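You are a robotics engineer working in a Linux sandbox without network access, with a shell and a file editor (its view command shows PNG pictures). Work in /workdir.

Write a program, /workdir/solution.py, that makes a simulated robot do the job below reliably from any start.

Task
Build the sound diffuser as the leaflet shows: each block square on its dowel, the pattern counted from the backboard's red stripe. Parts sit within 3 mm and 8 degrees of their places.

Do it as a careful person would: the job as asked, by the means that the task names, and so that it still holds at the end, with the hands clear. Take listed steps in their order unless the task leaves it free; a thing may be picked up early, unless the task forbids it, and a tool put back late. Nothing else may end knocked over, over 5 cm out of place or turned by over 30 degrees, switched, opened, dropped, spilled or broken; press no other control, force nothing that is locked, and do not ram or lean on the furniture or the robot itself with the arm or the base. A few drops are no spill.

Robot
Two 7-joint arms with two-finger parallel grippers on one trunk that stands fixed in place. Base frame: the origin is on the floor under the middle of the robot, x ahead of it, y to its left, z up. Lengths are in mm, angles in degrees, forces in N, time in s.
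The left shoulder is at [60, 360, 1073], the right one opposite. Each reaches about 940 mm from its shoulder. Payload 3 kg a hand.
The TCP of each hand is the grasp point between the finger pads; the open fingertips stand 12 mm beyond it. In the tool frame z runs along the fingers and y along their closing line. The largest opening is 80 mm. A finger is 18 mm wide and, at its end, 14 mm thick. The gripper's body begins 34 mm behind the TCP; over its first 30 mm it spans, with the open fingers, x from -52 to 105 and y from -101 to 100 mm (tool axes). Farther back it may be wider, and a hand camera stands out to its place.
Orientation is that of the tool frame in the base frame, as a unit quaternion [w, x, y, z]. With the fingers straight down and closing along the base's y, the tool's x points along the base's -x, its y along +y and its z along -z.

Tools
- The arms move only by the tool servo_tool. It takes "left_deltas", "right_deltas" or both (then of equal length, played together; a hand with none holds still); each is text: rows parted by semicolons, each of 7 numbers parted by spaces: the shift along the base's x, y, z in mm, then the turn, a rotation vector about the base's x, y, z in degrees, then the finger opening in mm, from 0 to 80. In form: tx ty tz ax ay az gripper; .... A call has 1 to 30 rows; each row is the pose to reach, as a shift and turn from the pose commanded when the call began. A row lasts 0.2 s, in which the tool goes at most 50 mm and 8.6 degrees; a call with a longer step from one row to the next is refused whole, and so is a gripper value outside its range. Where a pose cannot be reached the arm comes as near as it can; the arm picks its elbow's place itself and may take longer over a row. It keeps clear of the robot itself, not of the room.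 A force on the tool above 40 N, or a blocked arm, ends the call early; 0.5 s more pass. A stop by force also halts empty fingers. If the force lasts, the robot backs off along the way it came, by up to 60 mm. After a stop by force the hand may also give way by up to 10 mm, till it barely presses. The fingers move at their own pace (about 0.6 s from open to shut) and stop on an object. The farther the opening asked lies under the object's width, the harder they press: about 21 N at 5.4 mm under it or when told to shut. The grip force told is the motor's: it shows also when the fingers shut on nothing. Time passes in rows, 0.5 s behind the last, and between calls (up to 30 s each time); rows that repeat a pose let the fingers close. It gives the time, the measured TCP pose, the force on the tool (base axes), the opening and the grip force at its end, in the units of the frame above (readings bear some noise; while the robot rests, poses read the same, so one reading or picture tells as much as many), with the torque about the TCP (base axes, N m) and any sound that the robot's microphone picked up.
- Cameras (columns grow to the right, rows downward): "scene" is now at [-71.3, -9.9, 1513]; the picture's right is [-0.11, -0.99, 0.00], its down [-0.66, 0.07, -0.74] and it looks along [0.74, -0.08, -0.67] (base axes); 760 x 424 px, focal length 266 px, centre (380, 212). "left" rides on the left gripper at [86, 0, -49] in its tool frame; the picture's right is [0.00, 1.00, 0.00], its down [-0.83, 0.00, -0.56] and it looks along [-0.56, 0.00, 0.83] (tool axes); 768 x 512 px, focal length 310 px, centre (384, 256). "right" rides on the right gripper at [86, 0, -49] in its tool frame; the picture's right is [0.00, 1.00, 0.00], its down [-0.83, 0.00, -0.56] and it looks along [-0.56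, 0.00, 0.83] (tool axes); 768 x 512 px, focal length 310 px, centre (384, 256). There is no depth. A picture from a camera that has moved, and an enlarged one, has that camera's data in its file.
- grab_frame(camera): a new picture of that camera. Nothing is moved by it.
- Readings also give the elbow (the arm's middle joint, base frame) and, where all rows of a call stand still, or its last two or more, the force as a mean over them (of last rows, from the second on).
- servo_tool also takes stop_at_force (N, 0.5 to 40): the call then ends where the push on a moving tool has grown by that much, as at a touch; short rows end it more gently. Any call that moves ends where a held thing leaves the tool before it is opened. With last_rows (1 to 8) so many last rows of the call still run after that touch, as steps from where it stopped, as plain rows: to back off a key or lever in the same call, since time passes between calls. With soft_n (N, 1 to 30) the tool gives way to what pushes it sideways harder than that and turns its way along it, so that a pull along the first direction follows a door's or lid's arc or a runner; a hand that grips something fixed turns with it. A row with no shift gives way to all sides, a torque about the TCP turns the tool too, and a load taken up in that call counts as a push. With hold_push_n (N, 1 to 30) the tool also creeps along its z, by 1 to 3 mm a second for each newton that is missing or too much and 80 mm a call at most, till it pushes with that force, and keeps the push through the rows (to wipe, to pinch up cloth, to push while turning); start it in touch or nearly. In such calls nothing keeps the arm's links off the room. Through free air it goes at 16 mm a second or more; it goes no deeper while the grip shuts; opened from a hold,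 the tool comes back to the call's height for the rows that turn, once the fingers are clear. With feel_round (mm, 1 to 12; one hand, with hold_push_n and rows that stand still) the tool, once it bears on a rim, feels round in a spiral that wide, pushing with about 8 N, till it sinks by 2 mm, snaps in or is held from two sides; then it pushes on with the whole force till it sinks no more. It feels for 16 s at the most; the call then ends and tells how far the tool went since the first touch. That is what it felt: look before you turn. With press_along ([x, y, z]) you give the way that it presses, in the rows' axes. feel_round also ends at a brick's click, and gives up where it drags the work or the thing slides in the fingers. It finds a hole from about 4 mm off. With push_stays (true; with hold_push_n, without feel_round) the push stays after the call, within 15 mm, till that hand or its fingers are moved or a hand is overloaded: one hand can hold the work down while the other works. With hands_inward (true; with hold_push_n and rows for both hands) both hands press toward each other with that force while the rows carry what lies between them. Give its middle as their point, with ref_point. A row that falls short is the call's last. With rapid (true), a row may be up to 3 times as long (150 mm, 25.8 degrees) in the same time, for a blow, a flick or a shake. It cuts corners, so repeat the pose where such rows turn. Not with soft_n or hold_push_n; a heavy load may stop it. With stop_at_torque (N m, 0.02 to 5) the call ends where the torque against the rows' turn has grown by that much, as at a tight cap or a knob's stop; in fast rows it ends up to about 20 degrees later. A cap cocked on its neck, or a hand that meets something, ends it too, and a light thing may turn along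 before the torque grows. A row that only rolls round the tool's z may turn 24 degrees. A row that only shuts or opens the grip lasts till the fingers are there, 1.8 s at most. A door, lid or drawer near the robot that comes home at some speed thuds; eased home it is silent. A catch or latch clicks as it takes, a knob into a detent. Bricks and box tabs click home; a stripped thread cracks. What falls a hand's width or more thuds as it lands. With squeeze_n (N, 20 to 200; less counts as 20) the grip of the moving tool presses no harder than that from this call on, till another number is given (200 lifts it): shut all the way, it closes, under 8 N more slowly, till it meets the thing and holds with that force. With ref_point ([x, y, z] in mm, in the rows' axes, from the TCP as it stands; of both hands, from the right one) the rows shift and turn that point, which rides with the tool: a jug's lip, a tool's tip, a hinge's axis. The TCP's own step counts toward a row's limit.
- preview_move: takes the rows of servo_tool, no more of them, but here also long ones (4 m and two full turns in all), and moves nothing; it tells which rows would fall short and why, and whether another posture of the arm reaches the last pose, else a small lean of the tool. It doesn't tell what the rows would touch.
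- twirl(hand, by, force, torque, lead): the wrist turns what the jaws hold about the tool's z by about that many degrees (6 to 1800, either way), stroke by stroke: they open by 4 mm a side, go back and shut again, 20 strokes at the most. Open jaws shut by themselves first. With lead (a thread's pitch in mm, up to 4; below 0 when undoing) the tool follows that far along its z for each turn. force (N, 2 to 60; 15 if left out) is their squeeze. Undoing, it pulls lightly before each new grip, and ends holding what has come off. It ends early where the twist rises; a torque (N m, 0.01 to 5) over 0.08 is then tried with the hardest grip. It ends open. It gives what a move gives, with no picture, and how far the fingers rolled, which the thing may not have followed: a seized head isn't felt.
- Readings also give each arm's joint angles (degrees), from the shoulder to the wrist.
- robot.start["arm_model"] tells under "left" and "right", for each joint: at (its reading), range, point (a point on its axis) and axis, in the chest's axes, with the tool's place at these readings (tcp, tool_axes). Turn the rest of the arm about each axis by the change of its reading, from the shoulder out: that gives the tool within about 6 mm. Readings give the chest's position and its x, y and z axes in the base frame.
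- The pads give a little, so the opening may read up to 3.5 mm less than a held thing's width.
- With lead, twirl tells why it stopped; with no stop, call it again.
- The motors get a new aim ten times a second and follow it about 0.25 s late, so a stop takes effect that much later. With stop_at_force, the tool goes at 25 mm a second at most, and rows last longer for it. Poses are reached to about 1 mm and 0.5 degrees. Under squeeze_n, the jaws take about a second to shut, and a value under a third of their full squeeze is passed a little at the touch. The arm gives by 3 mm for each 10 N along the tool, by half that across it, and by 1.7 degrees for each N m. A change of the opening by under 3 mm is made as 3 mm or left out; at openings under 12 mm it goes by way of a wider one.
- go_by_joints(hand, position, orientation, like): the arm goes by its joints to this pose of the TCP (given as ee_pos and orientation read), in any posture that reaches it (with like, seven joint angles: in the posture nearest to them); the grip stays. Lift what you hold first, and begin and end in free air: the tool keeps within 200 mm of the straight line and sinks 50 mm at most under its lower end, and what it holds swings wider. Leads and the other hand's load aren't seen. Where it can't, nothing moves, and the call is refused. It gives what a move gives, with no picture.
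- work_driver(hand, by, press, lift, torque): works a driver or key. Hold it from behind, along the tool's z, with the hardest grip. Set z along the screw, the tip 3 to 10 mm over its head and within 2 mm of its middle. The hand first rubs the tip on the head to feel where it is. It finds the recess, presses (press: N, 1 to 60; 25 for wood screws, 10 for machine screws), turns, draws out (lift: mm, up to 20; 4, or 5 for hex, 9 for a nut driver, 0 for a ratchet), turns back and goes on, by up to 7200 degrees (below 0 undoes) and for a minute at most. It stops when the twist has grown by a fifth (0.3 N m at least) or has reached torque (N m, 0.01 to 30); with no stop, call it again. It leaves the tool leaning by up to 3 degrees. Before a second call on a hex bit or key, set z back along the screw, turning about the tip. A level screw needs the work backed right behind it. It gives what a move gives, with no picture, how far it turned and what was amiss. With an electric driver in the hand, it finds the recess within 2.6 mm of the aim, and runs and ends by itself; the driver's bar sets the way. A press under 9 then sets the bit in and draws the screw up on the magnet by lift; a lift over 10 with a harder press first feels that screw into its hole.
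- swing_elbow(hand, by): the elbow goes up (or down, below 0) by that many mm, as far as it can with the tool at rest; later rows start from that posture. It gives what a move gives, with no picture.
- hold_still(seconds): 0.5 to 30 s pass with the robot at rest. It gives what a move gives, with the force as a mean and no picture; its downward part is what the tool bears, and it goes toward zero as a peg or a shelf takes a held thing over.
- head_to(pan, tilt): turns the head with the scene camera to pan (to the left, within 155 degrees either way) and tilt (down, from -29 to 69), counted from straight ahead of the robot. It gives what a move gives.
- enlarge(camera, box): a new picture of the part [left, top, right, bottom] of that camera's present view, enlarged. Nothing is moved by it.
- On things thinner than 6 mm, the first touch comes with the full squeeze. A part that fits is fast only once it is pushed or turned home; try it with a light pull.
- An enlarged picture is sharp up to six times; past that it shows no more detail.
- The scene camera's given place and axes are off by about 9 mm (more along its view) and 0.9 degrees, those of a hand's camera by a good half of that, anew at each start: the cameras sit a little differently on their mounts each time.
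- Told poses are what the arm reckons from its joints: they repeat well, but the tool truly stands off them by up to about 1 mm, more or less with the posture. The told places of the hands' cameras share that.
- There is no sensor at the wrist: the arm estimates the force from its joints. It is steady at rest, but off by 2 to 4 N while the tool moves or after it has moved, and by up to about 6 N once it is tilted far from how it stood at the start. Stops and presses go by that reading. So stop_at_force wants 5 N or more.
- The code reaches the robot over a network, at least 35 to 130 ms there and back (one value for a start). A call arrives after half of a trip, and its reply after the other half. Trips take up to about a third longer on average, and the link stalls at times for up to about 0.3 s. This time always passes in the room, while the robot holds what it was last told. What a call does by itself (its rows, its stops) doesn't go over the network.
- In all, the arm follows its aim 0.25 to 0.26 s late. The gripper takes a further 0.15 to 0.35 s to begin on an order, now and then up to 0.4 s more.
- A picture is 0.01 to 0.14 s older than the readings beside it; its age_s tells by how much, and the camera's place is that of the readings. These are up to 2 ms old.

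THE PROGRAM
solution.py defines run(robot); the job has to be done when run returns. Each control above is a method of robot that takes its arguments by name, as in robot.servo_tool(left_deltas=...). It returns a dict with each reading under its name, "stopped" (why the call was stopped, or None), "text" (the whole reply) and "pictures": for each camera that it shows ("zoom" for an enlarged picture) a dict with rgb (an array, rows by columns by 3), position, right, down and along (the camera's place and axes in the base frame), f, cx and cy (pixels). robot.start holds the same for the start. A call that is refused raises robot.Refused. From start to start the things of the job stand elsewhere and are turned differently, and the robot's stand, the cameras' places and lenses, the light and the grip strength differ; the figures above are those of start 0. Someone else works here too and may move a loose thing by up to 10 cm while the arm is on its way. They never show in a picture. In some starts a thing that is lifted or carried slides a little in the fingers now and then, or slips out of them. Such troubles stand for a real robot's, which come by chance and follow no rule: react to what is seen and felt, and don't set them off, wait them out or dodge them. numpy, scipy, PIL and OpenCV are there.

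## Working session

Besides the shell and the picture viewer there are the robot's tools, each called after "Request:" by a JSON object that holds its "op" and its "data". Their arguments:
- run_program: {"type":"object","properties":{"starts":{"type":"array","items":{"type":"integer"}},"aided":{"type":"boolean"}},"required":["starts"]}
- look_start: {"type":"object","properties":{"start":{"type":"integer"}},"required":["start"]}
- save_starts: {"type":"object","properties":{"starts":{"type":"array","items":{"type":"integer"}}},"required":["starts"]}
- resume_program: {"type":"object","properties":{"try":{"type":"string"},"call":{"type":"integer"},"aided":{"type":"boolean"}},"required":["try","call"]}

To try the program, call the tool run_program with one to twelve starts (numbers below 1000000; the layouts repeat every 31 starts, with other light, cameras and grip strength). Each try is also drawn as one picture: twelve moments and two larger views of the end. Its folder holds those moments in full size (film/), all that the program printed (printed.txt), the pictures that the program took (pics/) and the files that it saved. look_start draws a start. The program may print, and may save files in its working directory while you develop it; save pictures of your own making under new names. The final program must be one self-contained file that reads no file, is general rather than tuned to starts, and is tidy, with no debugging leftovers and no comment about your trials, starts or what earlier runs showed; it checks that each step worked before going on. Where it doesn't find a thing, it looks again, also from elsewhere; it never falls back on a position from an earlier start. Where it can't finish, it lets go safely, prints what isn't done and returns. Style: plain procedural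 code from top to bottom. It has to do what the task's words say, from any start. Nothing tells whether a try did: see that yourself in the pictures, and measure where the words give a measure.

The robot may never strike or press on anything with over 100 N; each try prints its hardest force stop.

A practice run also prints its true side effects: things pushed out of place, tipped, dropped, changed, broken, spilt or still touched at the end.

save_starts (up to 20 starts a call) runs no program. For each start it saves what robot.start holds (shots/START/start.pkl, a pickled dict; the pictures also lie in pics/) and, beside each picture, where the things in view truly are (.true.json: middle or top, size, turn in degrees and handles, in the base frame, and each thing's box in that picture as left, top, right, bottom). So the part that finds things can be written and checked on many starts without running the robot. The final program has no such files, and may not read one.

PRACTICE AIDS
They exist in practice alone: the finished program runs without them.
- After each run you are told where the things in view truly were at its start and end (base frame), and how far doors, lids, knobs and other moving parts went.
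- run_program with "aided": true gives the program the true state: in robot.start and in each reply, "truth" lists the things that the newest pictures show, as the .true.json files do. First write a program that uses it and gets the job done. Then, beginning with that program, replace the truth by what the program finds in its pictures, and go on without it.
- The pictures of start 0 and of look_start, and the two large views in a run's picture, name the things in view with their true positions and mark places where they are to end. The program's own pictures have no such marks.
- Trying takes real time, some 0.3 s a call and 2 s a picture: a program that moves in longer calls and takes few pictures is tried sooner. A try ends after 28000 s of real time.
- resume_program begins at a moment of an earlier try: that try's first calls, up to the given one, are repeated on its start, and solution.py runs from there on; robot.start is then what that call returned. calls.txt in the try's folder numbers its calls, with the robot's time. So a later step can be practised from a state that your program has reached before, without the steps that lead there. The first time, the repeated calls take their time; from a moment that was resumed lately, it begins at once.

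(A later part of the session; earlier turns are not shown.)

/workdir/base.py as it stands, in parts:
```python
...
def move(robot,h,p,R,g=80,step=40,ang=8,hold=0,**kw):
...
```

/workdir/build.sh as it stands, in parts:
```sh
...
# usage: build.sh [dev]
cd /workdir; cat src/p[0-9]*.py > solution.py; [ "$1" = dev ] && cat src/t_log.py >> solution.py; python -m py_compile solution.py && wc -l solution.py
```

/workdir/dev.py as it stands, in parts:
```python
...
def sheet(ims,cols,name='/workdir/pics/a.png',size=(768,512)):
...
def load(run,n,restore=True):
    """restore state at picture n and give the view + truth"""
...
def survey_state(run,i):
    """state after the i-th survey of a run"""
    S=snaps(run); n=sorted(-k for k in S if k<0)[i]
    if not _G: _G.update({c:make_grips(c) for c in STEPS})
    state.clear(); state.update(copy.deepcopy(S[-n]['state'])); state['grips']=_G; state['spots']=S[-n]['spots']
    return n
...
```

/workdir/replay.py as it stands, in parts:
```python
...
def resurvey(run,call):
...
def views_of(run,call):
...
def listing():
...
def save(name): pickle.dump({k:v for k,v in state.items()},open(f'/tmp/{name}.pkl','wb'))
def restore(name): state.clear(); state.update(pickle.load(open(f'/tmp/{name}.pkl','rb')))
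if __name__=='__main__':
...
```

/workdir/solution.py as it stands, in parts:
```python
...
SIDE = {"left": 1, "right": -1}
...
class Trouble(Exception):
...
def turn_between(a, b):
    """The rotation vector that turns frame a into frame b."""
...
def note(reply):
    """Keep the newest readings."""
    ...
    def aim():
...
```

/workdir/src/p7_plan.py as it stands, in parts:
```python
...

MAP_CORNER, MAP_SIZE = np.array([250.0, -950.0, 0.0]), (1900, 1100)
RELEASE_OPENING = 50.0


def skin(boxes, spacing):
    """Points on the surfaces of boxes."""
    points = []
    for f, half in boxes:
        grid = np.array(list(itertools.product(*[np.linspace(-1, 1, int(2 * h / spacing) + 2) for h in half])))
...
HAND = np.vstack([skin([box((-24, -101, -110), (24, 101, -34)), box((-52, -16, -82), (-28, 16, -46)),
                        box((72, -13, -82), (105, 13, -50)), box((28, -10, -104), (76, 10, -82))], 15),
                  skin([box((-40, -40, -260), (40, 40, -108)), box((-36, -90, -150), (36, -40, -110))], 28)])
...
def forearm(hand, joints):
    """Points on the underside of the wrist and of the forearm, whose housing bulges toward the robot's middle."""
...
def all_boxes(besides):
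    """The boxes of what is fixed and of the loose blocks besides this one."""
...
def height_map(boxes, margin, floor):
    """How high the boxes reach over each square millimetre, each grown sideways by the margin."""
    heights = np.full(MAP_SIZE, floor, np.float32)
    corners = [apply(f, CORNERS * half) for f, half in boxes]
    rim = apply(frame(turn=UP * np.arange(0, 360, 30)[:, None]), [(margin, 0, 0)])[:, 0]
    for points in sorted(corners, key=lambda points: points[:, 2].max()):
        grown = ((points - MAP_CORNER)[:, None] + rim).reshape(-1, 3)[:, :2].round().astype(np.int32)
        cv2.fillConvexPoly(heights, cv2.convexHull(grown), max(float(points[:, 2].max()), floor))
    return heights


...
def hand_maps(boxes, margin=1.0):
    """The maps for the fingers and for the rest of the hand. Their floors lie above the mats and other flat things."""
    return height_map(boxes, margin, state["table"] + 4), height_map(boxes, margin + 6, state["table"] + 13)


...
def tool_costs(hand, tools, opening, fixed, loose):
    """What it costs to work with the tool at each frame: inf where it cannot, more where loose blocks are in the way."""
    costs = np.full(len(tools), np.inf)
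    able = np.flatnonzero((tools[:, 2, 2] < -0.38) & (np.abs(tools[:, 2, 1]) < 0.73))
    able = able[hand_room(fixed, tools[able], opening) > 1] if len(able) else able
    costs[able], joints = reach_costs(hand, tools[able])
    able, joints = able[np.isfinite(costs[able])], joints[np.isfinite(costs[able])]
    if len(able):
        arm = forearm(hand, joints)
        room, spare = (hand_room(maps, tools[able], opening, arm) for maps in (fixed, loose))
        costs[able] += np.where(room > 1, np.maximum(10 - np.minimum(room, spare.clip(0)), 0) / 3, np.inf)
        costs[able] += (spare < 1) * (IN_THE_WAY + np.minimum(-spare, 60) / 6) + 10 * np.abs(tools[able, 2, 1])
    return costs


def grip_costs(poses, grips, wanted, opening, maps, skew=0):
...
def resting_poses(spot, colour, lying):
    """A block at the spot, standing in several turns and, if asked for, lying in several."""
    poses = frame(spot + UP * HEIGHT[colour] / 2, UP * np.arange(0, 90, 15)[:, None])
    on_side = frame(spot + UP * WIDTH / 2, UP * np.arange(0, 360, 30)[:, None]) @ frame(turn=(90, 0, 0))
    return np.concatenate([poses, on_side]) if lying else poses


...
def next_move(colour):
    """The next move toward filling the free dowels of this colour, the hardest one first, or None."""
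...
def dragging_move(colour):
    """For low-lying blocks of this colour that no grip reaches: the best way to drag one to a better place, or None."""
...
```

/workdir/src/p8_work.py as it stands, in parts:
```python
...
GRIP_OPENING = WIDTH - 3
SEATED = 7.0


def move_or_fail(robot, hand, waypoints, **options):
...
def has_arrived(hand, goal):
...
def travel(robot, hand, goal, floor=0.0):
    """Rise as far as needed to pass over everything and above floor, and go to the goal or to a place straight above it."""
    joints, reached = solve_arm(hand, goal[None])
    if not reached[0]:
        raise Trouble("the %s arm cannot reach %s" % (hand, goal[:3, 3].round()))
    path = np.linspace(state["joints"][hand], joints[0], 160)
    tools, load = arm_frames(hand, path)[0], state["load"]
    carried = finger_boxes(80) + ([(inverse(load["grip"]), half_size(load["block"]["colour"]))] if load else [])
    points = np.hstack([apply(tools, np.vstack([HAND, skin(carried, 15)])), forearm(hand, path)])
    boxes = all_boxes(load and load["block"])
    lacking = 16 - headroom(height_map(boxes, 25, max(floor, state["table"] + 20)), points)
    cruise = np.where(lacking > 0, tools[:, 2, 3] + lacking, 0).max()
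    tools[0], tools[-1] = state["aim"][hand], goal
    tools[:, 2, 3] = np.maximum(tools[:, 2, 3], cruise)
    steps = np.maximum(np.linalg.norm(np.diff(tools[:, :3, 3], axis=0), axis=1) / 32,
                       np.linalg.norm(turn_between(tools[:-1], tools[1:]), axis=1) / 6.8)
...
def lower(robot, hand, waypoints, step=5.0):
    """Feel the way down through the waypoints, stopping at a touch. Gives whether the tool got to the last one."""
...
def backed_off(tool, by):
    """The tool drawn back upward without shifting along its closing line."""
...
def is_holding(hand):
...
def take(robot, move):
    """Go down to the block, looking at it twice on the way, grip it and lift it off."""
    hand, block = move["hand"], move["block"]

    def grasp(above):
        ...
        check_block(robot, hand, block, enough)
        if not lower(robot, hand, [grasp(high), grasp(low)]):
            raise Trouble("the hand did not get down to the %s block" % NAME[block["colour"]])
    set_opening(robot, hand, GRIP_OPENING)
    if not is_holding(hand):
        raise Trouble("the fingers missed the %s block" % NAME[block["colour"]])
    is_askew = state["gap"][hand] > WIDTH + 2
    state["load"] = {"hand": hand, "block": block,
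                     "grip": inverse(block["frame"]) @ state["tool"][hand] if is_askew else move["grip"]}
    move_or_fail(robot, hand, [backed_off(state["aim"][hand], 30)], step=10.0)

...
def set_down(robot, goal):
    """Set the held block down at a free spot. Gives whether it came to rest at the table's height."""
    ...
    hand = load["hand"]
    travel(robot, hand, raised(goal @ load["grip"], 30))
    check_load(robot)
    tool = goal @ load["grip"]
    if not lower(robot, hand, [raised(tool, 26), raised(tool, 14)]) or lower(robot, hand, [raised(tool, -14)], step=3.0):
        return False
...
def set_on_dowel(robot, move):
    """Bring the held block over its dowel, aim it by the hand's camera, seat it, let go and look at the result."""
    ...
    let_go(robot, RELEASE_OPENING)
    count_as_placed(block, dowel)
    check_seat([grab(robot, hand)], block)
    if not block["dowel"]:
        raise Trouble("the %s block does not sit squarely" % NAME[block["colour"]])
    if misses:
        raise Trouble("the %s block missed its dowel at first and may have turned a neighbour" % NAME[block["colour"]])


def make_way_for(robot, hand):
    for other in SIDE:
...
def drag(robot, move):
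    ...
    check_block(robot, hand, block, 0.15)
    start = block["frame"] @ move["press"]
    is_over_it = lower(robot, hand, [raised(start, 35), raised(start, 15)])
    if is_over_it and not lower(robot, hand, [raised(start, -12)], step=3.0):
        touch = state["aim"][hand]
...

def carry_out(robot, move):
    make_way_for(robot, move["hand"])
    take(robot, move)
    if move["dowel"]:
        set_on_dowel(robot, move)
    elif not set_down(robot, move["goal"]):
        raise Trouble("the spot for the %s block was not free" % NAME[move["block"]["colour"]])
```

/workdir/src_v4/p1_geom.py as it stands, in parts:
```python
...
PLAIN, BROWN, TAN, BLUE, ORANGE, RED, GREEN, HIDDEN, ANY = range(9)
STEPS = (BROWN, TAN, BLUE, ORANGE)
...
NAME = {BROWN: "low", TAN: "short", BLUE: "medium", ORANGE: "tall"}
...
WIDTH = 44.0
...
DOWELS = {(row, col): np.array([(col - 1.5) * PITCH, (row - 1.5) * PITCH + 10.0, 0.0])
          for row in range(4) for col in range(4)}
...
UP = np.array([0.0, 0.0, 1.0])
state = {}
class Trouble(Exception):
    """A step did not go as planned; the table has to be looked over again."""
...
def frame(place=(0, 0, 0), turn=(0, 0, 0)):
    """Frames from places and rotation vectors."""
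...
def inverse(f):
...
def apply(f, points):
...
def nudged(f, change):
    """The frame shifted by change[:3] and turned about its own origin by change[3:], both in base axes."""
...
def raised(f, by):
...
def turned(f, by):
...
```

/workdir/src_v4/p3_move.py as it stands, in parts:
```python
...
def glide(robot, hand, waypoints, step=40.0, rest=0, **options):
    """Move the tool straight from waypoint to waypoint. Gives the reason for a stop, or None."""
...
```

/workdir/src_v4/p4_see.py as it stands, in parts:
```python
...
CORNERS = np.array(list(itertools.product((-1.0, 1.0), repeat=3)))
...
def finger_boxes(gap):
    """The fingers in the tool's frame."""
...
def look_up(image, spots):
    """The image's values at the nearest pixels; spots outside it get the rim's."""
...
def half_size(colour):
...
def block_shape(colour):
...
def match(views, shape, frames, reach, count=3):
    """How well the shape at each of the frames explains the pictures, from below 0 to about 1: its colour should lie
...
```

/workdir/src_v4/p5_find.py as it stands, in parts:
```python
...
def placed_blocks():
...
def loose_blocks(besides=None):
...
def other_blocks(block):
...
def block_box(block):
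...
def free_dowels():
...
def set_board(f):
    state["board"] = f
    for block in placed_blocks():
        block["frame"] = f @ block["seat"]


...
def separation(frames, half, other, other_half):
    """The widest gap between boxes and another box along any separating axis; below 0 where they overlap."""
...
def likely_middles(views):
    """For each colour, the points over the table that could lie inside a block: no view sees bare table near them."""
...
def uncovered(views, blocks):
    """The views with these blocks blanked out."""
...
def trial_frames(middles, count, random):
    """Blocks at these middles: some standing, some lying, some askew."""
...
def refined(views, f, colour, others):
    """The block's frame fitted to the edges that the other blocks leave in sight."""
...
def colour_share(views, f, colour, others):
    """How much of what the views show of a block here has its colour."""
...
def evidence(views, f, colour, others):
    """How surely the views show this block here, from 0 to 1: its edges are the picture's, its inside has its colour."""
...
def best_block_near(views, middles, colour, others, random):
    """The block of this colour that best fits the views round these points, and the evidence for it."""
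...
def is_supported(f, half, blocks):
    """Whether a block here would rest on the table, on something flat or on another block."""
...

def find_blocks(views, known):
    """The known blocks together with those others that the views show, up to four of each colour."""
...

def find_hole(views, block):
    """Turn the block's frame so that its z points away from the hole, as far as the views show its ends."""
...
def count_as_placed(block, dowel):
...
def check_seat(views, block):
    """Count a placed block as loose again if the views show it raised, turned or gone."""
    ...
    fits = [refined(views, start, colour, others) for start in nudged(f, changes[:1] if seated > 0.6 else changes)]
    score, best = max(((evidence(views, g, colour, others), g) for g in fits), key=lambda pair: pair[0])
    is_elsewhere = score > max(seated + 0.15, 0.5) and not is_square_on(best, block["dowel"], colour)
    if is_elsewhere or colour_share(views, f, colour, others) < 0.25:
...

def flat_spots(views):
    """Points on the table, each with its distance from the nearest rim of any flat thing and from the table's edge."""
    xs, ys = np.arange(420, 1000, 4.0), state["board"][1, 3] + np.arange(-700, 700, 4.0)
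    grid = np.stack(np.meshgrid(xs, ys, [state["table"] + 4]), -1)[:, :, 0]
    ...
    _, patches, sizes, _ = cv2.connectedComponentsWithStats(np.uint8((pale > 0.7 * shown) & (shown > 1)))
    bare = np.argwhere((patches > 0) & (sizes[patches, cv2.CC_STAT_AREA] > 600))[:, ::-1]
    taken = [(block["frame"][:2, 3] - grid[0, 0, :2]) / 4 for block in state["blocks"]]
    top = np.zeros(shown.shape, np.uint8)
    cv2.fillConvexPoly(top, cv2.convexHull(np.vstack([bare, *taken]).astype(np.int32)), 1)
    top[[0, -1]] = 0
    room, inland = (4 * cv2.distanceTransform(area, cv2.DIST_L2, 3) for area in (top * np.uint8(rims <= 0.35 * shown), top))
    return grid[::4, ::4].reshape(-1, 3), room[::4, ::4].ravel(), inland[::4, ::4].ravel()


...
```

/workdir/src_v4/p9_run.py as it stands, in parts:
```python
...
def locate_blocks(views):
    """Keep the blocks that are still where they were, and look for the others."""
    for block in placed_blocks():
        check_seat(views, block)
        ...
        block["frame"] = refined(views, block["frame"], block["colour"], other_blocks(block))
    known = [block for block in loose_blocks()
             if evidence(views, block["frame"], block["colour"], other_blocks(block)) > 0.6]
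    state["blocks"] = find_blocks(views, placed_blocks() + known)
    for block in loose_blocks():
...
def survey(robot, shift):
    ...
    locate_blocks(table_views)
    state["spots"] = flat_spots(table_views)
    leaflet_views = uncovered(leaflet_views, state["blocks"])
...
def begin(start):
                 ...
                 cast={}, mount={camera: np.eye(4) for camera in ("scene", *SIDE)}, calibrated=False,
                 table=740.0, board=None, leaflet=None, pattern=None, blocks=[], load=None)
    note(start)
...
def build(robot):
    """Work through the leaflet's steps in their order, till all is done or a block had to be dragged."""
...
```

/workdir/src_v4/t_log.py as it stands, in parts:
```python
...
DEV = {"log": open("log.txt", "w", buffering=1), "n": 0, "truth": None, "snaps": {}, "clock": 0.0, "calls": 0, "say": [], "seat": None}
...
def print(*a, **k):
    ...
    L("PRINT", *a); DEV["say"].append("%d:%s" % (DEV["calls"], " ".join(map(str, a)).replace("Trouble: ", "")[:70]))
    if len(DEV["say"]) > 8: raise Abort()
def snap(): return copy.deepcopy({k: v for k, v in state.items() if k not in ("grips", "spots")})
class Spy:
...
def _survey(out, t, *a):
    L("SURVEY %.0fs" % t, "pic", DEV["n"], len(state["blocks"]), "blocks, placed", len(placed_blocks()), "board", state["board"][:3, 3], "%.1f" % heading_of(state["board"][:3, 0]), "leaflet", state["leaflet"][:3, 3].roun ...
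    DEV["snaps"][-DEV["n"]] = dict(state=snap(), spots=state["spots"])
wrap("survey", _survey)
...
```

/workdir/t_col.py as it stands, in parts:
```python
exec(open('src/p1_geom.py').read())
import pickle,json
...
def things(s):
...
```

```bash
cd /workdir && cat > t_loop.py <<'EOF'
from replay import *
run='022_start230'; restore(run+'_493'); state['snags']=[]
def lean_of(f): return int(np.degrees(np.arccos(min(1, -f[2, 2]))))
def show(m):
    print(NAME[m["block"]["colour"]], m["hand"], m["block"]["frame"][:3, 3].round(),m["block"]["frame"][:3, 2].round(1), "->", m["dowel"] or m["goal"][:3, 3].round(), m['goal'][:3,2].round(1),"lean", lean_of(m["take"]), lean_of(m["put"]), "skew", m["skew"], "cost %.0f" % m["cost"], "grip", m["grip"][:3, 3].round(), m["grip"][:3, 2].round(2),"sure %.1f" % m["block"]["sure"])
if __name__=='__main__':
  for i in range(6):
    m=next_move(BROWN); show(m)
    if m['dowel']: break
    f=m['goal']; m['block']['frame']=raised(f,state['table']-apply(f,CORNERS*half_size(BROWN))[:,2].min())
EOF
echo before; python t_loop.py
python - <<'EOF'
def sub(p,a,b):
    s=open(p).read(); assert s.count(a)==1,(p,a,s.count(a)); open(p,'w').write(s.replace(a,b))
P5,P7,P8,P9=('src/p5_find.py','src/p7_plan.py','src/p8_work.py','src/p9_run.py')
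# ---- finding blocks jointly
s=open(P5).read(); i=s.index('def find_blocks('); j=s.index('def find_hole(')
s=s[:i]+'''def missing(colour, blocks):
    """How many blocks of the colour are not among these."""
    return 4 - sum(block["colour"] == colour for block in blocks)


def candidates(views, places, colour, blocks, effort, enough, random):
    """Further blocks of this colour round the places, each with its evidence, the best first."""
    half, wanted = half_size(colour), missing(colour, blocks)
    for f, size in map(block_box, blocks):
        places = places[(np.abs(apply(inverse(f), places)) > size + 8).any(1)]
    if not wanted or not len(places):
        return []
    frames = trial_frames(places, min(effort, 10 * len(places)), random)
    lowest = apply(frames, CORNERS * half)[..., 2].min(1) - state["table"]
    scores = match(uncovered(views, blocks), block_shape(colour), frames, 6, count=2)
    scores -= 0.15 * (np.abs(lowest - 10) > 18)
    finds = []
    while len(frames) and len(finds) < wanted + 6 and sum(score > enough + 0.1 for score, _ in finds) < wanted:
        middle = frames[scores.argmax(), :3, 3]
        around = np.vstack([middle, places[np.linalg.norm(places - middle, axis=1) < 18]])
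        finds.append(best_block_near(views, around, colour, blocks, random))
        keep = np.linalg.norm(frames[:, :3, 3] - middle, axis=1) > 25
        keep &= (np.abs(apply(inverse(finds[-1][1]), frames[:, :3, 3])) > half + 8).any(1)
        frames, scores = frames[keep], scores[keep]
    return [(score, {"colour": colour, "frame": f, "sure": 0.0, "dowel": None})
            for score, f in sorted(finds, key=lambda pair: -pair[0])]


def confirmed_together(views, doubtful, blocks, enough):
    """Those of the doubtful blocks that show well once the others of them, which may hide or bear them, are in place."""
    while doubtful:
        scores = []
        for block in doubtful:
            colour, others = block["colour"], [other for other in blocks + doubtful if other is not block]
            block["frame"] = refined(views, block["frame"], colour, others)
            is_possible = is_supported(*block_box(block), others) and missing(colour, others) > 0
            scores.append(evidence(views, block["frame"], colour, others) - 0.5 * (not is_possible))
        if min(scores) > enough:
            break
        del doubtful[np.argmin(scores)]
    return doubtful


def find_blocks(views, known):
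    """The known blocks together with those others that the views show, up to four of each colour."""
    blocks, random = list(known), np.random.default_rng(0)
    middles = likely_middles(views)
    for effort, enough in ((4000, 0.7), (12000, 0.6), (30000, 0.5)):
        doubtful = []
        for colour in STEPS[::-1]:
            rest = []
            for score, block in candidates(views, middles[colour], colour, blocks, effort, enough, random):
                if missing(colour, blocks) and score > enough and is_supported(*block_box(block), blocks):
                    blocks.append(block)
                elif score > 0.15:
                    rest.append(block)
            doubtful += rest[:2 * missing(colour, blocks)]
        blocks += confirmed_together(views, doubtful, blocks, enough)
    for block in blocks[len(known):]:
        block["frame"] = refined(views, block["frame"], block["colour"], [b for b in blocks if b is not block])
    return blocks


'''+s[j:]
open(P5,'w').write(s)
sub(P5,'''    score, best = max(((evidence(views, g, colour, others), g) for g in fits), key=lambda pair: pair[0])
    is_elsewhere''','''    scores = [evidence(views, g, colour, others) * is_supported(g, half_size(colour), others) for g in fits]
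    score, best = max(scores), fits[np.argmax(scores)]
    is_elsewhere''')
sub(P9,'''    for block in placed_blocks():
        check_seat(views, block)
''','''    seated = {block["dowel"]: block for block in placed_blocks()}
    for block in seated.values():
        check_seat(views, block)
''')
sub(P9,'''                count_as_placed(block, dowel)

''','''                count_as_placed(block, dowel)
    for dowel, block in seated.items():
        colour, others = block["colour"], other_blocks(block)
        is_lost = dowel in free_dowels() and len(others) == len(state["blocks"]) and missing(colour, others)
        if is_lost and colour_share(views, state["board"] @ block["seat"], colour, others) > 0.6:
            count_as_placed(block, dowel)
            state["blocks"].append(block)

''')
sub(P9,'''    """Keep the blocks that are still where they were, and look for the others."""''','''    """Keep the blocks that are still where they were, and look for the others.
    A seated block that turns up nowhere else stays on its dowel if its colour shows there."""''')
sub(P9,'blocks=[], load=None)','blocks=[], load=None, snags=[])')
# ---- planning
sub(P7,'''    """What it costs to work with the tool at each frame: inf where it cannot, more where loose blocks are in the way."""
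''','''    """What it costs to work with the tool at each frame: inf where it cannot, more where loose blocks are in the way
    and near the snags, the frames at which a move has gone wrong."""
''')
sub(P7,''' + 10 * np.abs(tools[able, 2, 1])
''',''' + 10 * np.abs(tools[able, 2, 1])
        for snag in state["snags"]:
            costs[able] += 15 * np.exp(-(((tools[able] - snag) * (1.6, 1.6, 1.6, 0.025)) ** 2).sum((1, 2)))
''')
sub(P7,'''    """A block at the spot, standing in several turns and, if asked for, lying in several."""
''','''    """A block at the spot, as low as it may come to rest: standing in several turns and, if asked for, lying."""
    spot = np.array([*spot[:2], state["table"] - 1.5])
''')
# ---- working
sub(P8,'''SEATED = 7.0
''','''SEATED = 7.0
SLIDE = 20.0  # a held block may sink this far in the fingers
''')
sub(P8,'''    carried = finger_boxes(80) + ([(inverse(load["grip"]), half_size(load["block"]["colour"]))] if load else [])
    points = np.hstack([apply(tools, np.vstack([HAND, skin(carried, 15)])), forearm(hand, path)])
''','''    points = np.hstack([apply(tools, np.vstack([HAND, skin(finger_boxes(80), 15)])), forearm(hand, path)])
    if load:
        carried = skin([(inverse(load["grip"]), half_size(load["block"]["colour"]))], 15)
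        points = np.hstack([points, apply(raised(tools, -SLIDE), carried)])
''')
sub(P8,'''    """Go down to the block, looking at it twice on the way, grip it and lift it off."""''','''    """Go down to the block, looking at it twice on the way, grip it and lift it off.
    If a fingertip meets a mat just short of the goal, the block is gripped that much higher."""''')
sub(P8,'''        if not lower(robot, hand, [grasp(high), grasp(low)]):
            raise Trouble("the hand did not get down to the %s block" % NAME[block["colour"]])
''','''        if not lower(robot, hand, [grasp(high), grasp(low)]):
            if not has_arrived(hand, grasp(low + 4.5)):
                raise Trouble("the hand did not get down to the %s block" % NAME[block["colour"]])
            glide(robot, hand, [backed_off(state["tool"][hand], 1.5)])
''')
sub(P8,'''    is_askew = state["gap"][hand] > WIDTH + 2
    state["load"] = {"hand": hand, "block": block,
                     "grip": inverse(block["frame"]) @ state["tool"][hand] if is_askew else move["grip"]}
''','''    squared_by = move["skew"] if state["gap"][hand] < WIDTH + 2 else 0
    grip = inverse(block["frame"]) @ turned(state["tool"][hand], -squared_by)
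    state["load"] = {"hand": hand, "block": block, "grip": grip}
''')
sub(P8,'''raised(goal @ load["grip"], 30))''','''raised(goal @ load["grip"], 36))''')
sub(P8,'''[raised(tool, 26), raised(tool, 14)]) or lower(robot, hand, [raised(tool, -14)], step=3.0)''','''[raised(tool, 32), raised(tool, 20)]) or lower(robot, hand, [raised(tool, -10)], step=3.0)''')
sub(P8,'''    start = block["frame"] @ move["press"]
''','''    start = block["frame"] @ move["press"]
    state["snags"].append(start)
''')
s=open(P8).read(); i=s.index('def carry_out(')
s=s[:i]+'''def carry_out(robot, move):
    """Take the block and put it on its dowel or at its spot. What goes wrong or leads nowhere is noted as a snag."""
    hand, block = move["hand"], move["block"]
    make_way_for(robot, hand)
    try:
        take(robot, move)
        if move["dowel"]:
            set_on_dowel(robot, move)
        elif not set_down(robot, move["goal"]):
            raise Trouble("the spot for the %s block was not free" % NAME[block["colour"]])
    except Trouble:
        state["snags"].append(move["put"] if is_holding(hand) else move["take"])
        raise
    block["moves"] = block.get("moves", 0) + 1
    if block["moves"] > 3:
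        state["snags"].append(move["put"])
'''
open(P8,'w').write(s)
EOF
echo after; python t_loop.py
```

```text
before
low left [668. -79. 762.] [-0.1  1.   0. ] -> [660. -28. 766.] [-0.9  0.5  0. ] lean 0 0 skew 0 cost 115 grip [ 0.  0. -0.] [ 0.  1. -0.] sure 5.2
low left [660. -28. 762.] [-0.9  0.5  0. ] -> [660. -28. 766.] [-0.9  0.5  0. ] lean 0 0 skew 0 cost 115 grip [ 0. -0.  0.] [ 0.  1. -0.] sure 5.2
low left [660. -28. 762.] [-0.9  0.5  0. ] -> [660. -28. 766.] [-0.9  0.5  0. ] lean 0 0 skew 0 cost 115 grip [ 0. -0. -0.] [ 0.  1. -0.] sure 5.2
low left [660. -28. 762.] [-0.9  0.5  0. ] -> [660. -28. 766.] [-0.9  0.5  0. ] lean 0 0 skew 0 cost 115 grip [ 0. -0.  0.] [ 0.  1. -0.] sure 5.2
low left [660. -28. 762.] [-0.9  0.5  0. ] -> [660. -28. 766.] [-0.9  0.5  0. ] lean 0 0 skew 0 cost 115 grip [ 0. -0.  0.] [ 0.  1. -0.] sure 5.2
low left [660. -28. 762.] [-0.9  0.5  0. ] -> [660. -28. 766.] [-0.9  0.5  0. ] lean 0 0 skew 0 cost 115 grip [ 0. -0. -0.] [ 0.  1. -0.] sure 5.2
afterTraceback (most recent call last):
  File "/workdir/t_loop.py", line 8, in <module>
    m=next_move(BROWN); show(m)
                        ~~~~^^^
  File "/workdir/t_loop.py", line 5, in show
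    print(NAME[m["block"]["colour"]], m["hand"], m["block"]["frame"][:3, 3].round(),m["block"]["frame"][:3, 2].round(1), "->", m["dowel"] or m["goal"][:3, 3].round(), m['goal'][:3,2].round(1),"lean", lean_of(m["take"]), lean_of(m["put"]), "skew", m["skew"], "cost %.0f" % m["cost"], "grip", m["grip"][:3, 3].round(), m["grip"][:3, 2].round(2),"sure %.1f" % m["block"]["sure"])
               ~^^^^^^^^^
TypeError: 'NoneType' object is not subscriptable
```

```bash
cd /workdir && python - <<'EOF'
def sub(p,a,b):
    s=open(p).read(); assert s.count(a)==1,(p,a,s.count(a)); open(p,'w').write(s.replace(a,b))
P1,P5,P7,P8,P9=('src/p1_geom.py','src/p5_find.py','src/p7_plan.py','src/p8_work.py','src/p9_run.py')
sub(P7,'''MAP_CORNER, MAP_SIZE = np.array([250.0, -950.0, 0.0]), (1900, 1100)
''','')
sub(P5,'''def flat_spots(views):
    """Points on the table, each with its distance from the nearest rim of any flat thing and from the table's edge."""
''','''MAP_CORNER, MAP_SIZE = np.array([250.0, -950.0, 0.0]), (1900, 1100)
MAT = 13.0  # mats and other flat things are no thicker than this


def flat_spots(views):
    """Points on the table, each with its distance from the nearest rim of any flat thing and from the table's edge,
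    and a map of how high flat things may reach over each square millimetre."""
''')
sub(P5,'''    bare = np.argwhere((patches > 0) & (sizes[patches, cv2.CC_STAT_AREA] > 600))[:, ::-1]
''','''    bare = (patches > 0) & (sizes[patches, cv2.CC_STAT_AREA] > 600)
''')
sub(P5,'np.vstack([bare, *taken])','np.vstack([np.argwhere(bare)[:, ::-1], *taken])')
sub(P5,'''    return grid[::4, ::4].reshape(-1, 3), room[::4, ::4].ravel(), inland[::4, ::4].ravel()
''','''    onto_map = np.column_stack([4 * np.eye(2), (grid[0, 0] - MAP_CORNER)[:2]])
    is_bare = cv2.warpAffine(cv2.erode(np.uint8(bare), kernel, iterations=3), onto_map, MAP_SIZE[::-1])
    spots = grid[::4, ::4].reshape(-1, 3), room[::4, ::4].ravel(), inland[::4, ::4].ravel()
    return spots, np.float32(state["table"] + np.where(is_bare, 2, MAT))
''')
sub(P9,'state["spots"] = flat_spots(table_views)','state["spots"], state["floor"] = flat_spots(table_views)')
sub(P7,'''    heights = np.full(MAP_SIZE, floor, np.float32)
''','''    heights = np.zeros(MAP_SIZE, np.float32)
''')
sub(P7,'''max(float(points[:, 2].max()), floor))
    return heights
''','''float(points[:, 2].max()))
    return np.maximum(heights, np.float32(floor))
''')
sub(P7,'''    """The maps for the fingers and for the rest of the hand. Their floors lie above the mats and other flat things."""
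    return height_map(boxes, margin, state["table"] + 4), height_map(boxes, margin + 6, state["table"] + 13)''','''    """The maps for the fingers and for the rest of the hand."""
    return height_map(boxes, margin, state["table"] + 4), height_map(boxes, margin + 6, state["floor"])''')
sub(P7,'''        for snag in state["snags"]:''','''        costs[able] += 20 * (apply(tools[able], HAND)[..., 2].min(1) < state["table"] + MAT + 3)
        for snag in state["snags"]:''')
sub(P7,'''more where loose blocks are in the way
    and near the snags,''','''more where loose blocks are in the way,
    close over the table and near the snags,''')
sub('src/t_log.py','not in ("grips", "spots")','not in ("grips", "spots", "floor")')
sub('src/t_log.py','spots=state["spots"])','spots=state["spots"], floor=np.packbits(state["floor"] < state["table"] + 5))')
sub('dev.py',"state['spots']=S[-n]['spots']","state['spots']=S[-n]['spots']; state.setdefault('snags',[])\n    state['floor']=np.float32(state['table']+np.where(np.unpackbits(S[-n]['floor']).reshape(MAP_SIZE),2,13)) if 'floor' in S[-n] else state['table']+13")
sub('replay.py',"state.update(pickle.load(open(f'/tmp/{name}.pkl','rb')))","state.update(pickle.load(open(f'/tmp/{name}.pkl','rb'))); state.setdefault('snags',[])")
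sub('t_loop.py',"state['snags']=[]","state['spots'],state['floor']=flat_spots(views_of(run,493))")
EOF
python t_loop.py; cat > t_floor.py <<'EOF'
from replay import *
ims=[]
for run,c in (('022_start230',493),('022_start225',3),('022_start222',135),('022_start274',3)):
    restore(f'{run}_{c}'); s,fl=flat_spots(views_of(run,c))
    im=np.dstack([np.uint8(fl<state['table']+5)*200]*3); h=height_map(all_boxes(None),0,0.); im[h>0]=(0,0,255)
    ims.append(np.ascontiguousarray(im[150:1750,150:800].transpose(1,0,2)[::-1,::-1]))
sheet(ims,2,size=(640,260))
EOF
python t_floor.py
```

```text
low left [668. -79. 762.] [-0.1  1.   0. ] -> [660. -28. 761.] [-0.9 -0.5  0. ] lean 0 0 skew 0 cost 100 grip [ 0. -7. -0.] [ 0.  1. -0.] sure 5.2
low left [660. -28. 762.] [-0.9 -0.5  0. ] -> (3, 3) [-0.  0.  1.] lean 59 30 skew 0 cost 66 grip [-0. -7.  8.] [-0.    0.5  -0.87] sure 5.2
```

View /workdir/pics/a.png

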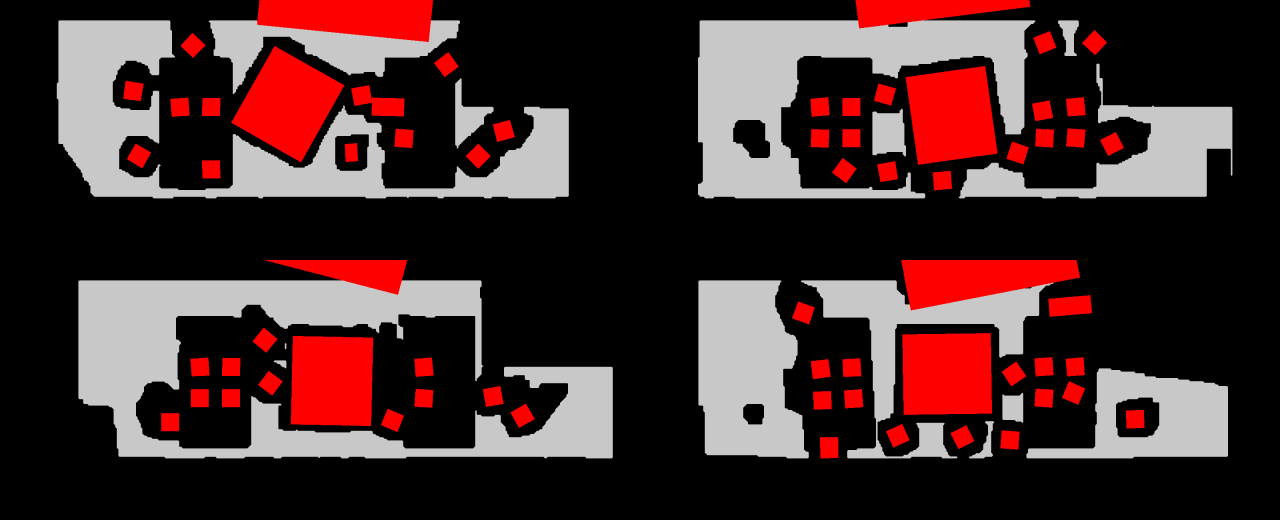

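```bash
cd /workdir && cat > t_re.py <<'EOF'
from replay import *
for run,a,bs in (('022_start222',3,(135,)),('022_start230',155,(206,)),('022_start230',155,(235,)),('022_start230',155,(265,)),('022_start230',385,(422,)),('022_start230',112,(155,)),('022_start274',446,(483,512))):
    restore(f'{run}_{a}')
    for c in bs:
        t=time.time(); resurvey(run,c); print(run,c,'%.0fs'%(time.time()-t),end=' '); listing()
EOF
cat > t_mc.py <<'EOF'
# planner Monte Carlo: one block of the current step lies awkwardly somewhere; earlier steps are done
from replay import *
seed=int(sys.argv[1]); R=np.random.default_rng(seed)
bases=[]
for run,c in (('022_start230',3),('022_start225',3),('022_start222',3),('022_start274',3)):
    restore(f'{run}_{c}'); state['spots'],state['floor']=flat_spots(views_of(run,c)); bases.append(dict(state))
def rest(f,c):
    on_mat=look_up(state['floor'],f[:3,3]-MAP_CORNER)>state['table']+5 and R.random()<.5
    f=nudged(f,(*R.normal(0,1,2),0,0,0,R.normal(0,1.5)))
    return raised(f,state['table']+9*on_mat+R.normal(0,.7)-apply(f,CORNERS*half_size(c))[:,2].min())
for n in range(int(sys.argv[2])):
    state.clear(); state.update(bases[R.integers(len(bases))]); state['blocks']=copy.deepcopy(state['blocks']); state['snags']=[]
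    c=STEPS[R.integers(4)]; own=[d for d in DOWELS if state['pattern'][d]==c]; last=own[R.integers(4)]
    for d,k in state['pattern'].items():
        if k<=c and d!=last: count_as_placed(next(b for b in loose_blocks() if b['colour']==k),d)
    b=next(b for b in loose_blocks() if b['colour']==c); b['sure']=5.
    tip=R.choice([90,90,180])
    while True:
        f=rest(frame((R.uniform(570,930),state['board'][1,3]+R.uniform(-520,520),0),UP*R.uniform(0,360))@frame(turn=(tip,0,0)),c)
        if min(separation(f,half_size(c),*o) for o in all_boxes(b))>1: break
    b['frame']=f; t=time.time(); steps=''
    for i in range(9):
        m=next_move(c)
        if m is None:
            m=dragging_move(c)
            if m is None: steps+='!NONE'; break
            m['block']['frame']=nudged(m['block']['frame'],m['change']); steps+='d'; continue
        if m['dowel']: steps+='+'; break
        steps+='s' if m['block'] is b else 'c'
        m['block']['frame']=rest(m['goal'],m['block']['colour']); m['block']['moves']=m['block'].get('moves',0)+1
        if m['block']['moves']>3: state['snags'].append(m['put'])
    else: steps+='!LOOP'
    print(seed,n,NAME[c],tip,f[:2,3].round(),f[:2,2].round(1),last,steps,'%.0fs'%(time.time()-t),flush=True)
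    if '!' in steps: state['fail']=f; save(f'mc_{seed}_{n}')
EOF
export OMP_NUM_THREADS=1 OPENBLAS_NUM_THREADS=1; (python t_mc.py 1 40 > /tmp/mc1.txt 2>&1 &) ; python t_re.py | cut -c1-420; (python t_mc.py 2 40 > /tmp/mc2.txt 2>&1 &); sleep 300; cat /tmp/mc1.txt /tmp/mc2.txt
```

```text
022_start222 135 12s 16 blocks: t(742,123,794) t(649,-182,794) t(782,222,803) m(782,-260,791) m(782,300,791) s(849,137,769) s(704,300,778) l(704,222,765) s(704,-260,778) s(708,-434,769) t(660,-507,794) m(644,374,782) m(753,-177,782) l(750,-162,837) l(3,3) l(2,0)
022_start230 206 17s 15 blocks: l(0,2) t(782,271,802) t(736,-138,792) m(936,317,780) m(782,349,790) m(887,-317,788) s(704,-211,776) s(626,271,777) s(811,-109,767) l(704,-288,763) t(822,466,794) s(660,452,769) l(1,1) t(778,-238,798)z0.6 l(849,-235,764)
022_start230 235 18s 15 blocks: l(0,2) t(782,271,802) t(736,-138,792) m(936,317,780) m(782,349,790) m(887,-316,788) s(704,-211,776) s(626,271,777) s(811,-109,767) l(704,-288,764) t(822,466,793) s(660,452,769) t(777,-237,798)z0.6 l(1,1) l(848,-234,763)
022_start230 265 21s 16 blocks: l(0,2) t(782,271,802) t(736,-138,792) m(936,317,780) m(782,350,789) m(888,-317,788) s(704,-211,776) s(626,271,778) s(811,-109,767) l(704,-288,763) t(822,466,794) l(1,1) s(660,452,769) t(778,-238,798)z0.6 m(782,-172,792)z0.7 l(849,-235,764)
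022_start230 422 9s 15 blocks: l(0,2) l(1,1) l(2,0) t(782,271,802) t(736,-138,793) m(936,317,781) m(782,349,790) m(887,-317,788) s(704,-211,776) s(626,271,777) s(811,-108,768) t(822,466,794) t(778,-239,799)z0.6 l(849,-235,764) s(660,453,769)
022_start230 155 15s 15 blocks: l(0,2) t(782,271,802) t(736,-138,792) t(781,-288,801) m(936,317,780) m(782,349,789) m(888,-316,787) m(781,-210,788) s(704,-210,776) s(626,271,777) l(848,-234,763) s(810,-110,767) l(703,-288,763) l(660,-420,754) t(822,466,793)
022_start274 483 12s 16 blocks: s(0,0) l(0,2) m(0,3) m(1,0) l(1,1) t(1,2) s(1,3) l(2,0) m(2,1) s(2,2) t(2,3) t(3,0) s(3,1) m(3,2) l(3,3) t(853,-278,772)z0.0
022_start274 512 8s 16 blocks: s(0,0) l(0,2) m(0,3) m(1,0) l(1,1) t(1,2) s(1,3) l(2,0) m(2,1) s(2,2) t(2,3) t(3,0) s(3,1) m(3,2) l(3,3) t(852,-278,772)z0.0
1 0 medium 180 [622. 487.] [0. 0.] (3, 2) s+ 4s
1 1 tall 90 [ 733. -360.] [0.6 0.8] (0, 1) + 3s
1 2 tall 180 [789. 514.] [ 0. -0.] (2, 3) s+ 9s
1 3 tall 90 [866. 222.] [-1.  -0.3] (0, 1) s+ 3s
1 4 low 90 [829. 381.] [1.  0.2] (3, 3) s+ 9s
1 5 low 180 [593. 371.] [ 0. -0.] (1, 1) s+ 6s
1 6 medium 90 [831. 181.] [0.4 0.9] (3, 2) cs+ 6s
1 7 short 90 [ 643. -146.] [0.9 0.4] (1, 3) cs+ 7s
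1 8 low 90 [710. 463.] [-0.7  0.7] (1, 1) c+ 5s
1 9 medium 90 [644. 456.] [ 0.1 -1. ] (2, 1) s+ 2s
1 10 low 90 [879. 262.] [-0.6  0.8] (0, 2) cc+ 13s
1 11 tall 90 [ 754. -292.] [-1.   0.2] (3, 0) + 0s
1 12 medium 90 [914. 440.] [-1.  -0.3] (1, 0) + 0s
1 13 low 90 [604. 183.] [1. 0.] (2, 0) c+ 5s
1 14 medium 90 [ 710. -530.] [ 0.5 -0.9] (0, 3) s+ 2s
1 15 low 180 [ 841. -147.] [ 0. -0.] (2, 0) dccsc+ 39s
1 16 medium 180 [696. 285.] [ 0. -0.] (3, 2) cs+ 10s
1 17 short 180 [ 701. -490.] [-0.  0.] (3, 1) ss+ 4s
1 18 low 90 [ 640. -234.] [0.1 1. ] (0, 2) cc+ 13s
1 19 low 180 [589. 420.] [-0. -0.] (2, 0) ss+ 12s
1 20 low 180 [ 883. -438.] [-0.  0.] (0, 2) sc+ 8s
1 21 medium 180 [ 640. -332.] [0. 0.] (3, 2) ss+ 11s
1 22 tall 90 [ 917. -223.] [-1.   0.2] (1, 2) s+ 2s
1 23 tall 90 [ 578. -325.] [0.9 0.4] (2, 3) + 0s
1 24 medium 180 [906. 468.] [ 0. -0.] (3, 2) cs+ 14s
1 25 medium 90 [620.  -1.] [-0.2  1. ] (1, 0) s+ 2s
1 26 low 90 [910. 563.] [-0. -1.] (2, 0) ds+ 7s
1 27 tall 90 [ 652. -401.] [-0.6 -0.8] (0, 1) + 0s
1 28 short 90 [ 634. -424.] [ 0.5 -0.9] (3, 1) s+ 2s
1 29 short 180 [766. -58.] [-0. -0.] (2, 2) css+ 14s
1 30 short 90 [ 586. -394.] [-0.2  1. ] (1, 3) + 1s
1 31 tall 90 [ 642. -142.] [-0.6  0.8] (3, 0) + 1s
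1 32 short 90 [ 863. -262.] [-0.  1.] (0, 0) cccd+ 29s
1 33 low 180 [ 656. -135.] [-0. -0.] (3, 3) s+ 7s
1 34 medium 90 [888. 371.] [-0.4 -0.9] (2, 1) s+ 2s
1 35 medium 180 [624. 343.] [0. 0.] (3, 2) s+ 6s
1 36 tall 90 [683. 384.] [0.9 0.4] (3, 0) + 3s
1 37 low 180 [621. 339.] [-0.  0.] (3, 3) cssc+ 29s
1 38 tall 90 [ 864. -253.] [-1.  -0.3] (1, 2) s+ 2s
1 39 tall 90 [891. 499.] [ 0.1 -1. ] (3, 0) d+ 6s
2 0 short 90 [ 863. -392.] [-0.6  0.8] (0, 0) cs+ 13s
2 1 low 90 [753. 487.] [-1.  -0.2] (1, 1) s+ 2s
2 2 medium 180 [ 716. -347.] [ 0. -0.] (1, 0) s+ 9s
2 3 tall 180 [677. 464.] [-0. -0.] (3, 0) s+ 13s
2 4 low 90 [673. 508.] [-0.2 -1. ] (2, 0) + 0s
2 5 low 90 [ 601. -285.] [-0.7  0.7] (3, 3) ccs+ 18s
2 6 medium 90 [699. 237.] [ 0.5 -0.9] (1, 0) cs+ 9s
2 7 short 90 [ 722. -181.] [-0.8  0.6] (0, 0) c+ 5s
2 8 low 90 [868. 504.] [ 0.1 -1. ] (0, 2) cccs+ 27s
2 9 tall 90 [811. 323.] [1.  0.1] (0, 1) s+ 9s
2 10 tall 90 [587. 160.] [0.1 1. ] (1, 2) + 3s
2 11 short 90 [649. 537.] [-0.7  0.7] (3, 1) + 0s
2 12 short 180 [635. 279.] [ 0. -0.] (2, 2) sccs+ 25s
2 13 medium 90 [ 746. -478.] [0.9 0.4] (0, 3) cs+ 10s
2 14 tall 90 [913. 320.] [ 0.7 -0.7] (2, 3) s+ 10s
2 15 tall 180 [810. 330.] [-0.  0.] (1, 2) s+ 7s
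2 16 tall 90 [768. 215.] [ 0.7 -0.7] (0, 1) s+ 12s
2 17 medium 90 [673. 222.] [0.2 1. ] (2, 1) cc+ 20s
2 18 tall 180 [ 897. -243.] [ 0. -0.] (1, 2) s+ 5s
2 19 tall 90 [ 588. -145.] [-1.  0.] (2, 3) + 0s
2 20 medium 90 [640. 422.] [0.7 0.7] (2, 1) s+ 2s
2 21 tall 180 [ 729. -438.] [-0.  0.] (3, 0) s+ 14s
2 22 low 90 [870. 190.] [ 0.5 -0.9] (3, 3) ss+ 11s
2 23 short 90 [573. 311.] [ 0.8 -0.6] (1, 3) s+ 1s
2 24 medium 180 [604. -45.] [-0.  0.] (0, 3) s+ 10s
2 25 low 90 [736. -58.] [-0.8 -0.5] (0, 2) cs+ 8s
2 26 medium 180 [746. 386.] [-0.  0.] (2, 1) ss+ 6s
2 27 low 90 [ 844. -106.] [ 0.8 -0.6] (0, 2) ccs+ 23s
2 28 tall 90 [608. 465.] [-0.6 -0.8] (0, 1) + 0s
2 29 tall 90 [ 842. -194.] [-1.  -0.2] (0, 1) + 0s
```

```bash
cd /workdir && python - <<'EOF'
def sub(p,a,b):
    s=open(p).read(); assert s.count(a)==1,(p,a,s.count(a)); open(p,'w').write(s.replace(a,b))
sub('src/p9_run.py','''    known = [block for block in loose_blocks()
             if evidence(views, block["frame"], block["colour"], other_blocks(block)) > 0.6]
''','''    from_hands = [view for view in views if view["camera"] in SIDE]
    known = [block for block in loose_blocks()
             if any(evidence(some, block["frame"], block["colour"], other_blocks(block)) > enough
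                    for some, enough in ((views, 0.6), (from_hands, 0.7)))]
''')
sub('src/t_log.py','len(DEV["say"]) > 8','len(DEV["say"]) > 13')
EOF
cat > src/t_drop.py <<'EOF'

# ---- fault injection (practice only): now and then the carried block is let fall over the inner part of the table
_send = send_rows
def send_rows(robot, hand, frames, **options):
    rng = DEV.setdefault("rng", np.random.default_rng(int(abs(robot.start["left_ee_pos"][0]) * 10)))
    if state["load"] and not options and len(frames) > 8 and DEV.get("drops", 0) < 4 and rng.random() < 0.22:
        k = int(rng.integers(1, len(frames) - 3)); p = frames[k + 3][:3, 3]
        if 640 < p[0] < 870 and abs(p[1] - state["board"][1, 3]) < 480:
            DEV["drops"] = DEV.get("drops", 0) + 1; aim = state["aim"][hand]
            rows = ["%.2f %.2f %.2f %.3f %.3f %.3f %.1f" % (*(f[:3, 3] - aim[:3, 3]), *turn_between(aim, f), state["opening"][hand] if i < k else 52) for i, f in enumerate(frames[:k + 4])]
            note(robot.servo_tool(**{hand + "_deltas": "; ".join(rows)})); state["aim"][hand] = state["tool"][hand]; state["opening"][hand] = 52.0
            note(robot.hold_still(seconds=0.5))
            raise Trouble("DROP %s %s" % (NAME[state["load"]["block"]["colour"]][:3], p.round().astype(int).tolist()))
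    return _send(robot, hand, frames, **options)
EOF
python t_re.py 2>&1 | sed -n 6p | cut -c1-60; tail -10 /tmp/mc2.txt | cut -c1-80 | grep '!'; ./build.sh dev && cat src/t_drop.py >> solution.py && python -m py_compile solution.py
```

```text
022_start230 155 11s 16 blocks: l(0,2) t(782,271,802) t(736,
1813 solution.py
```

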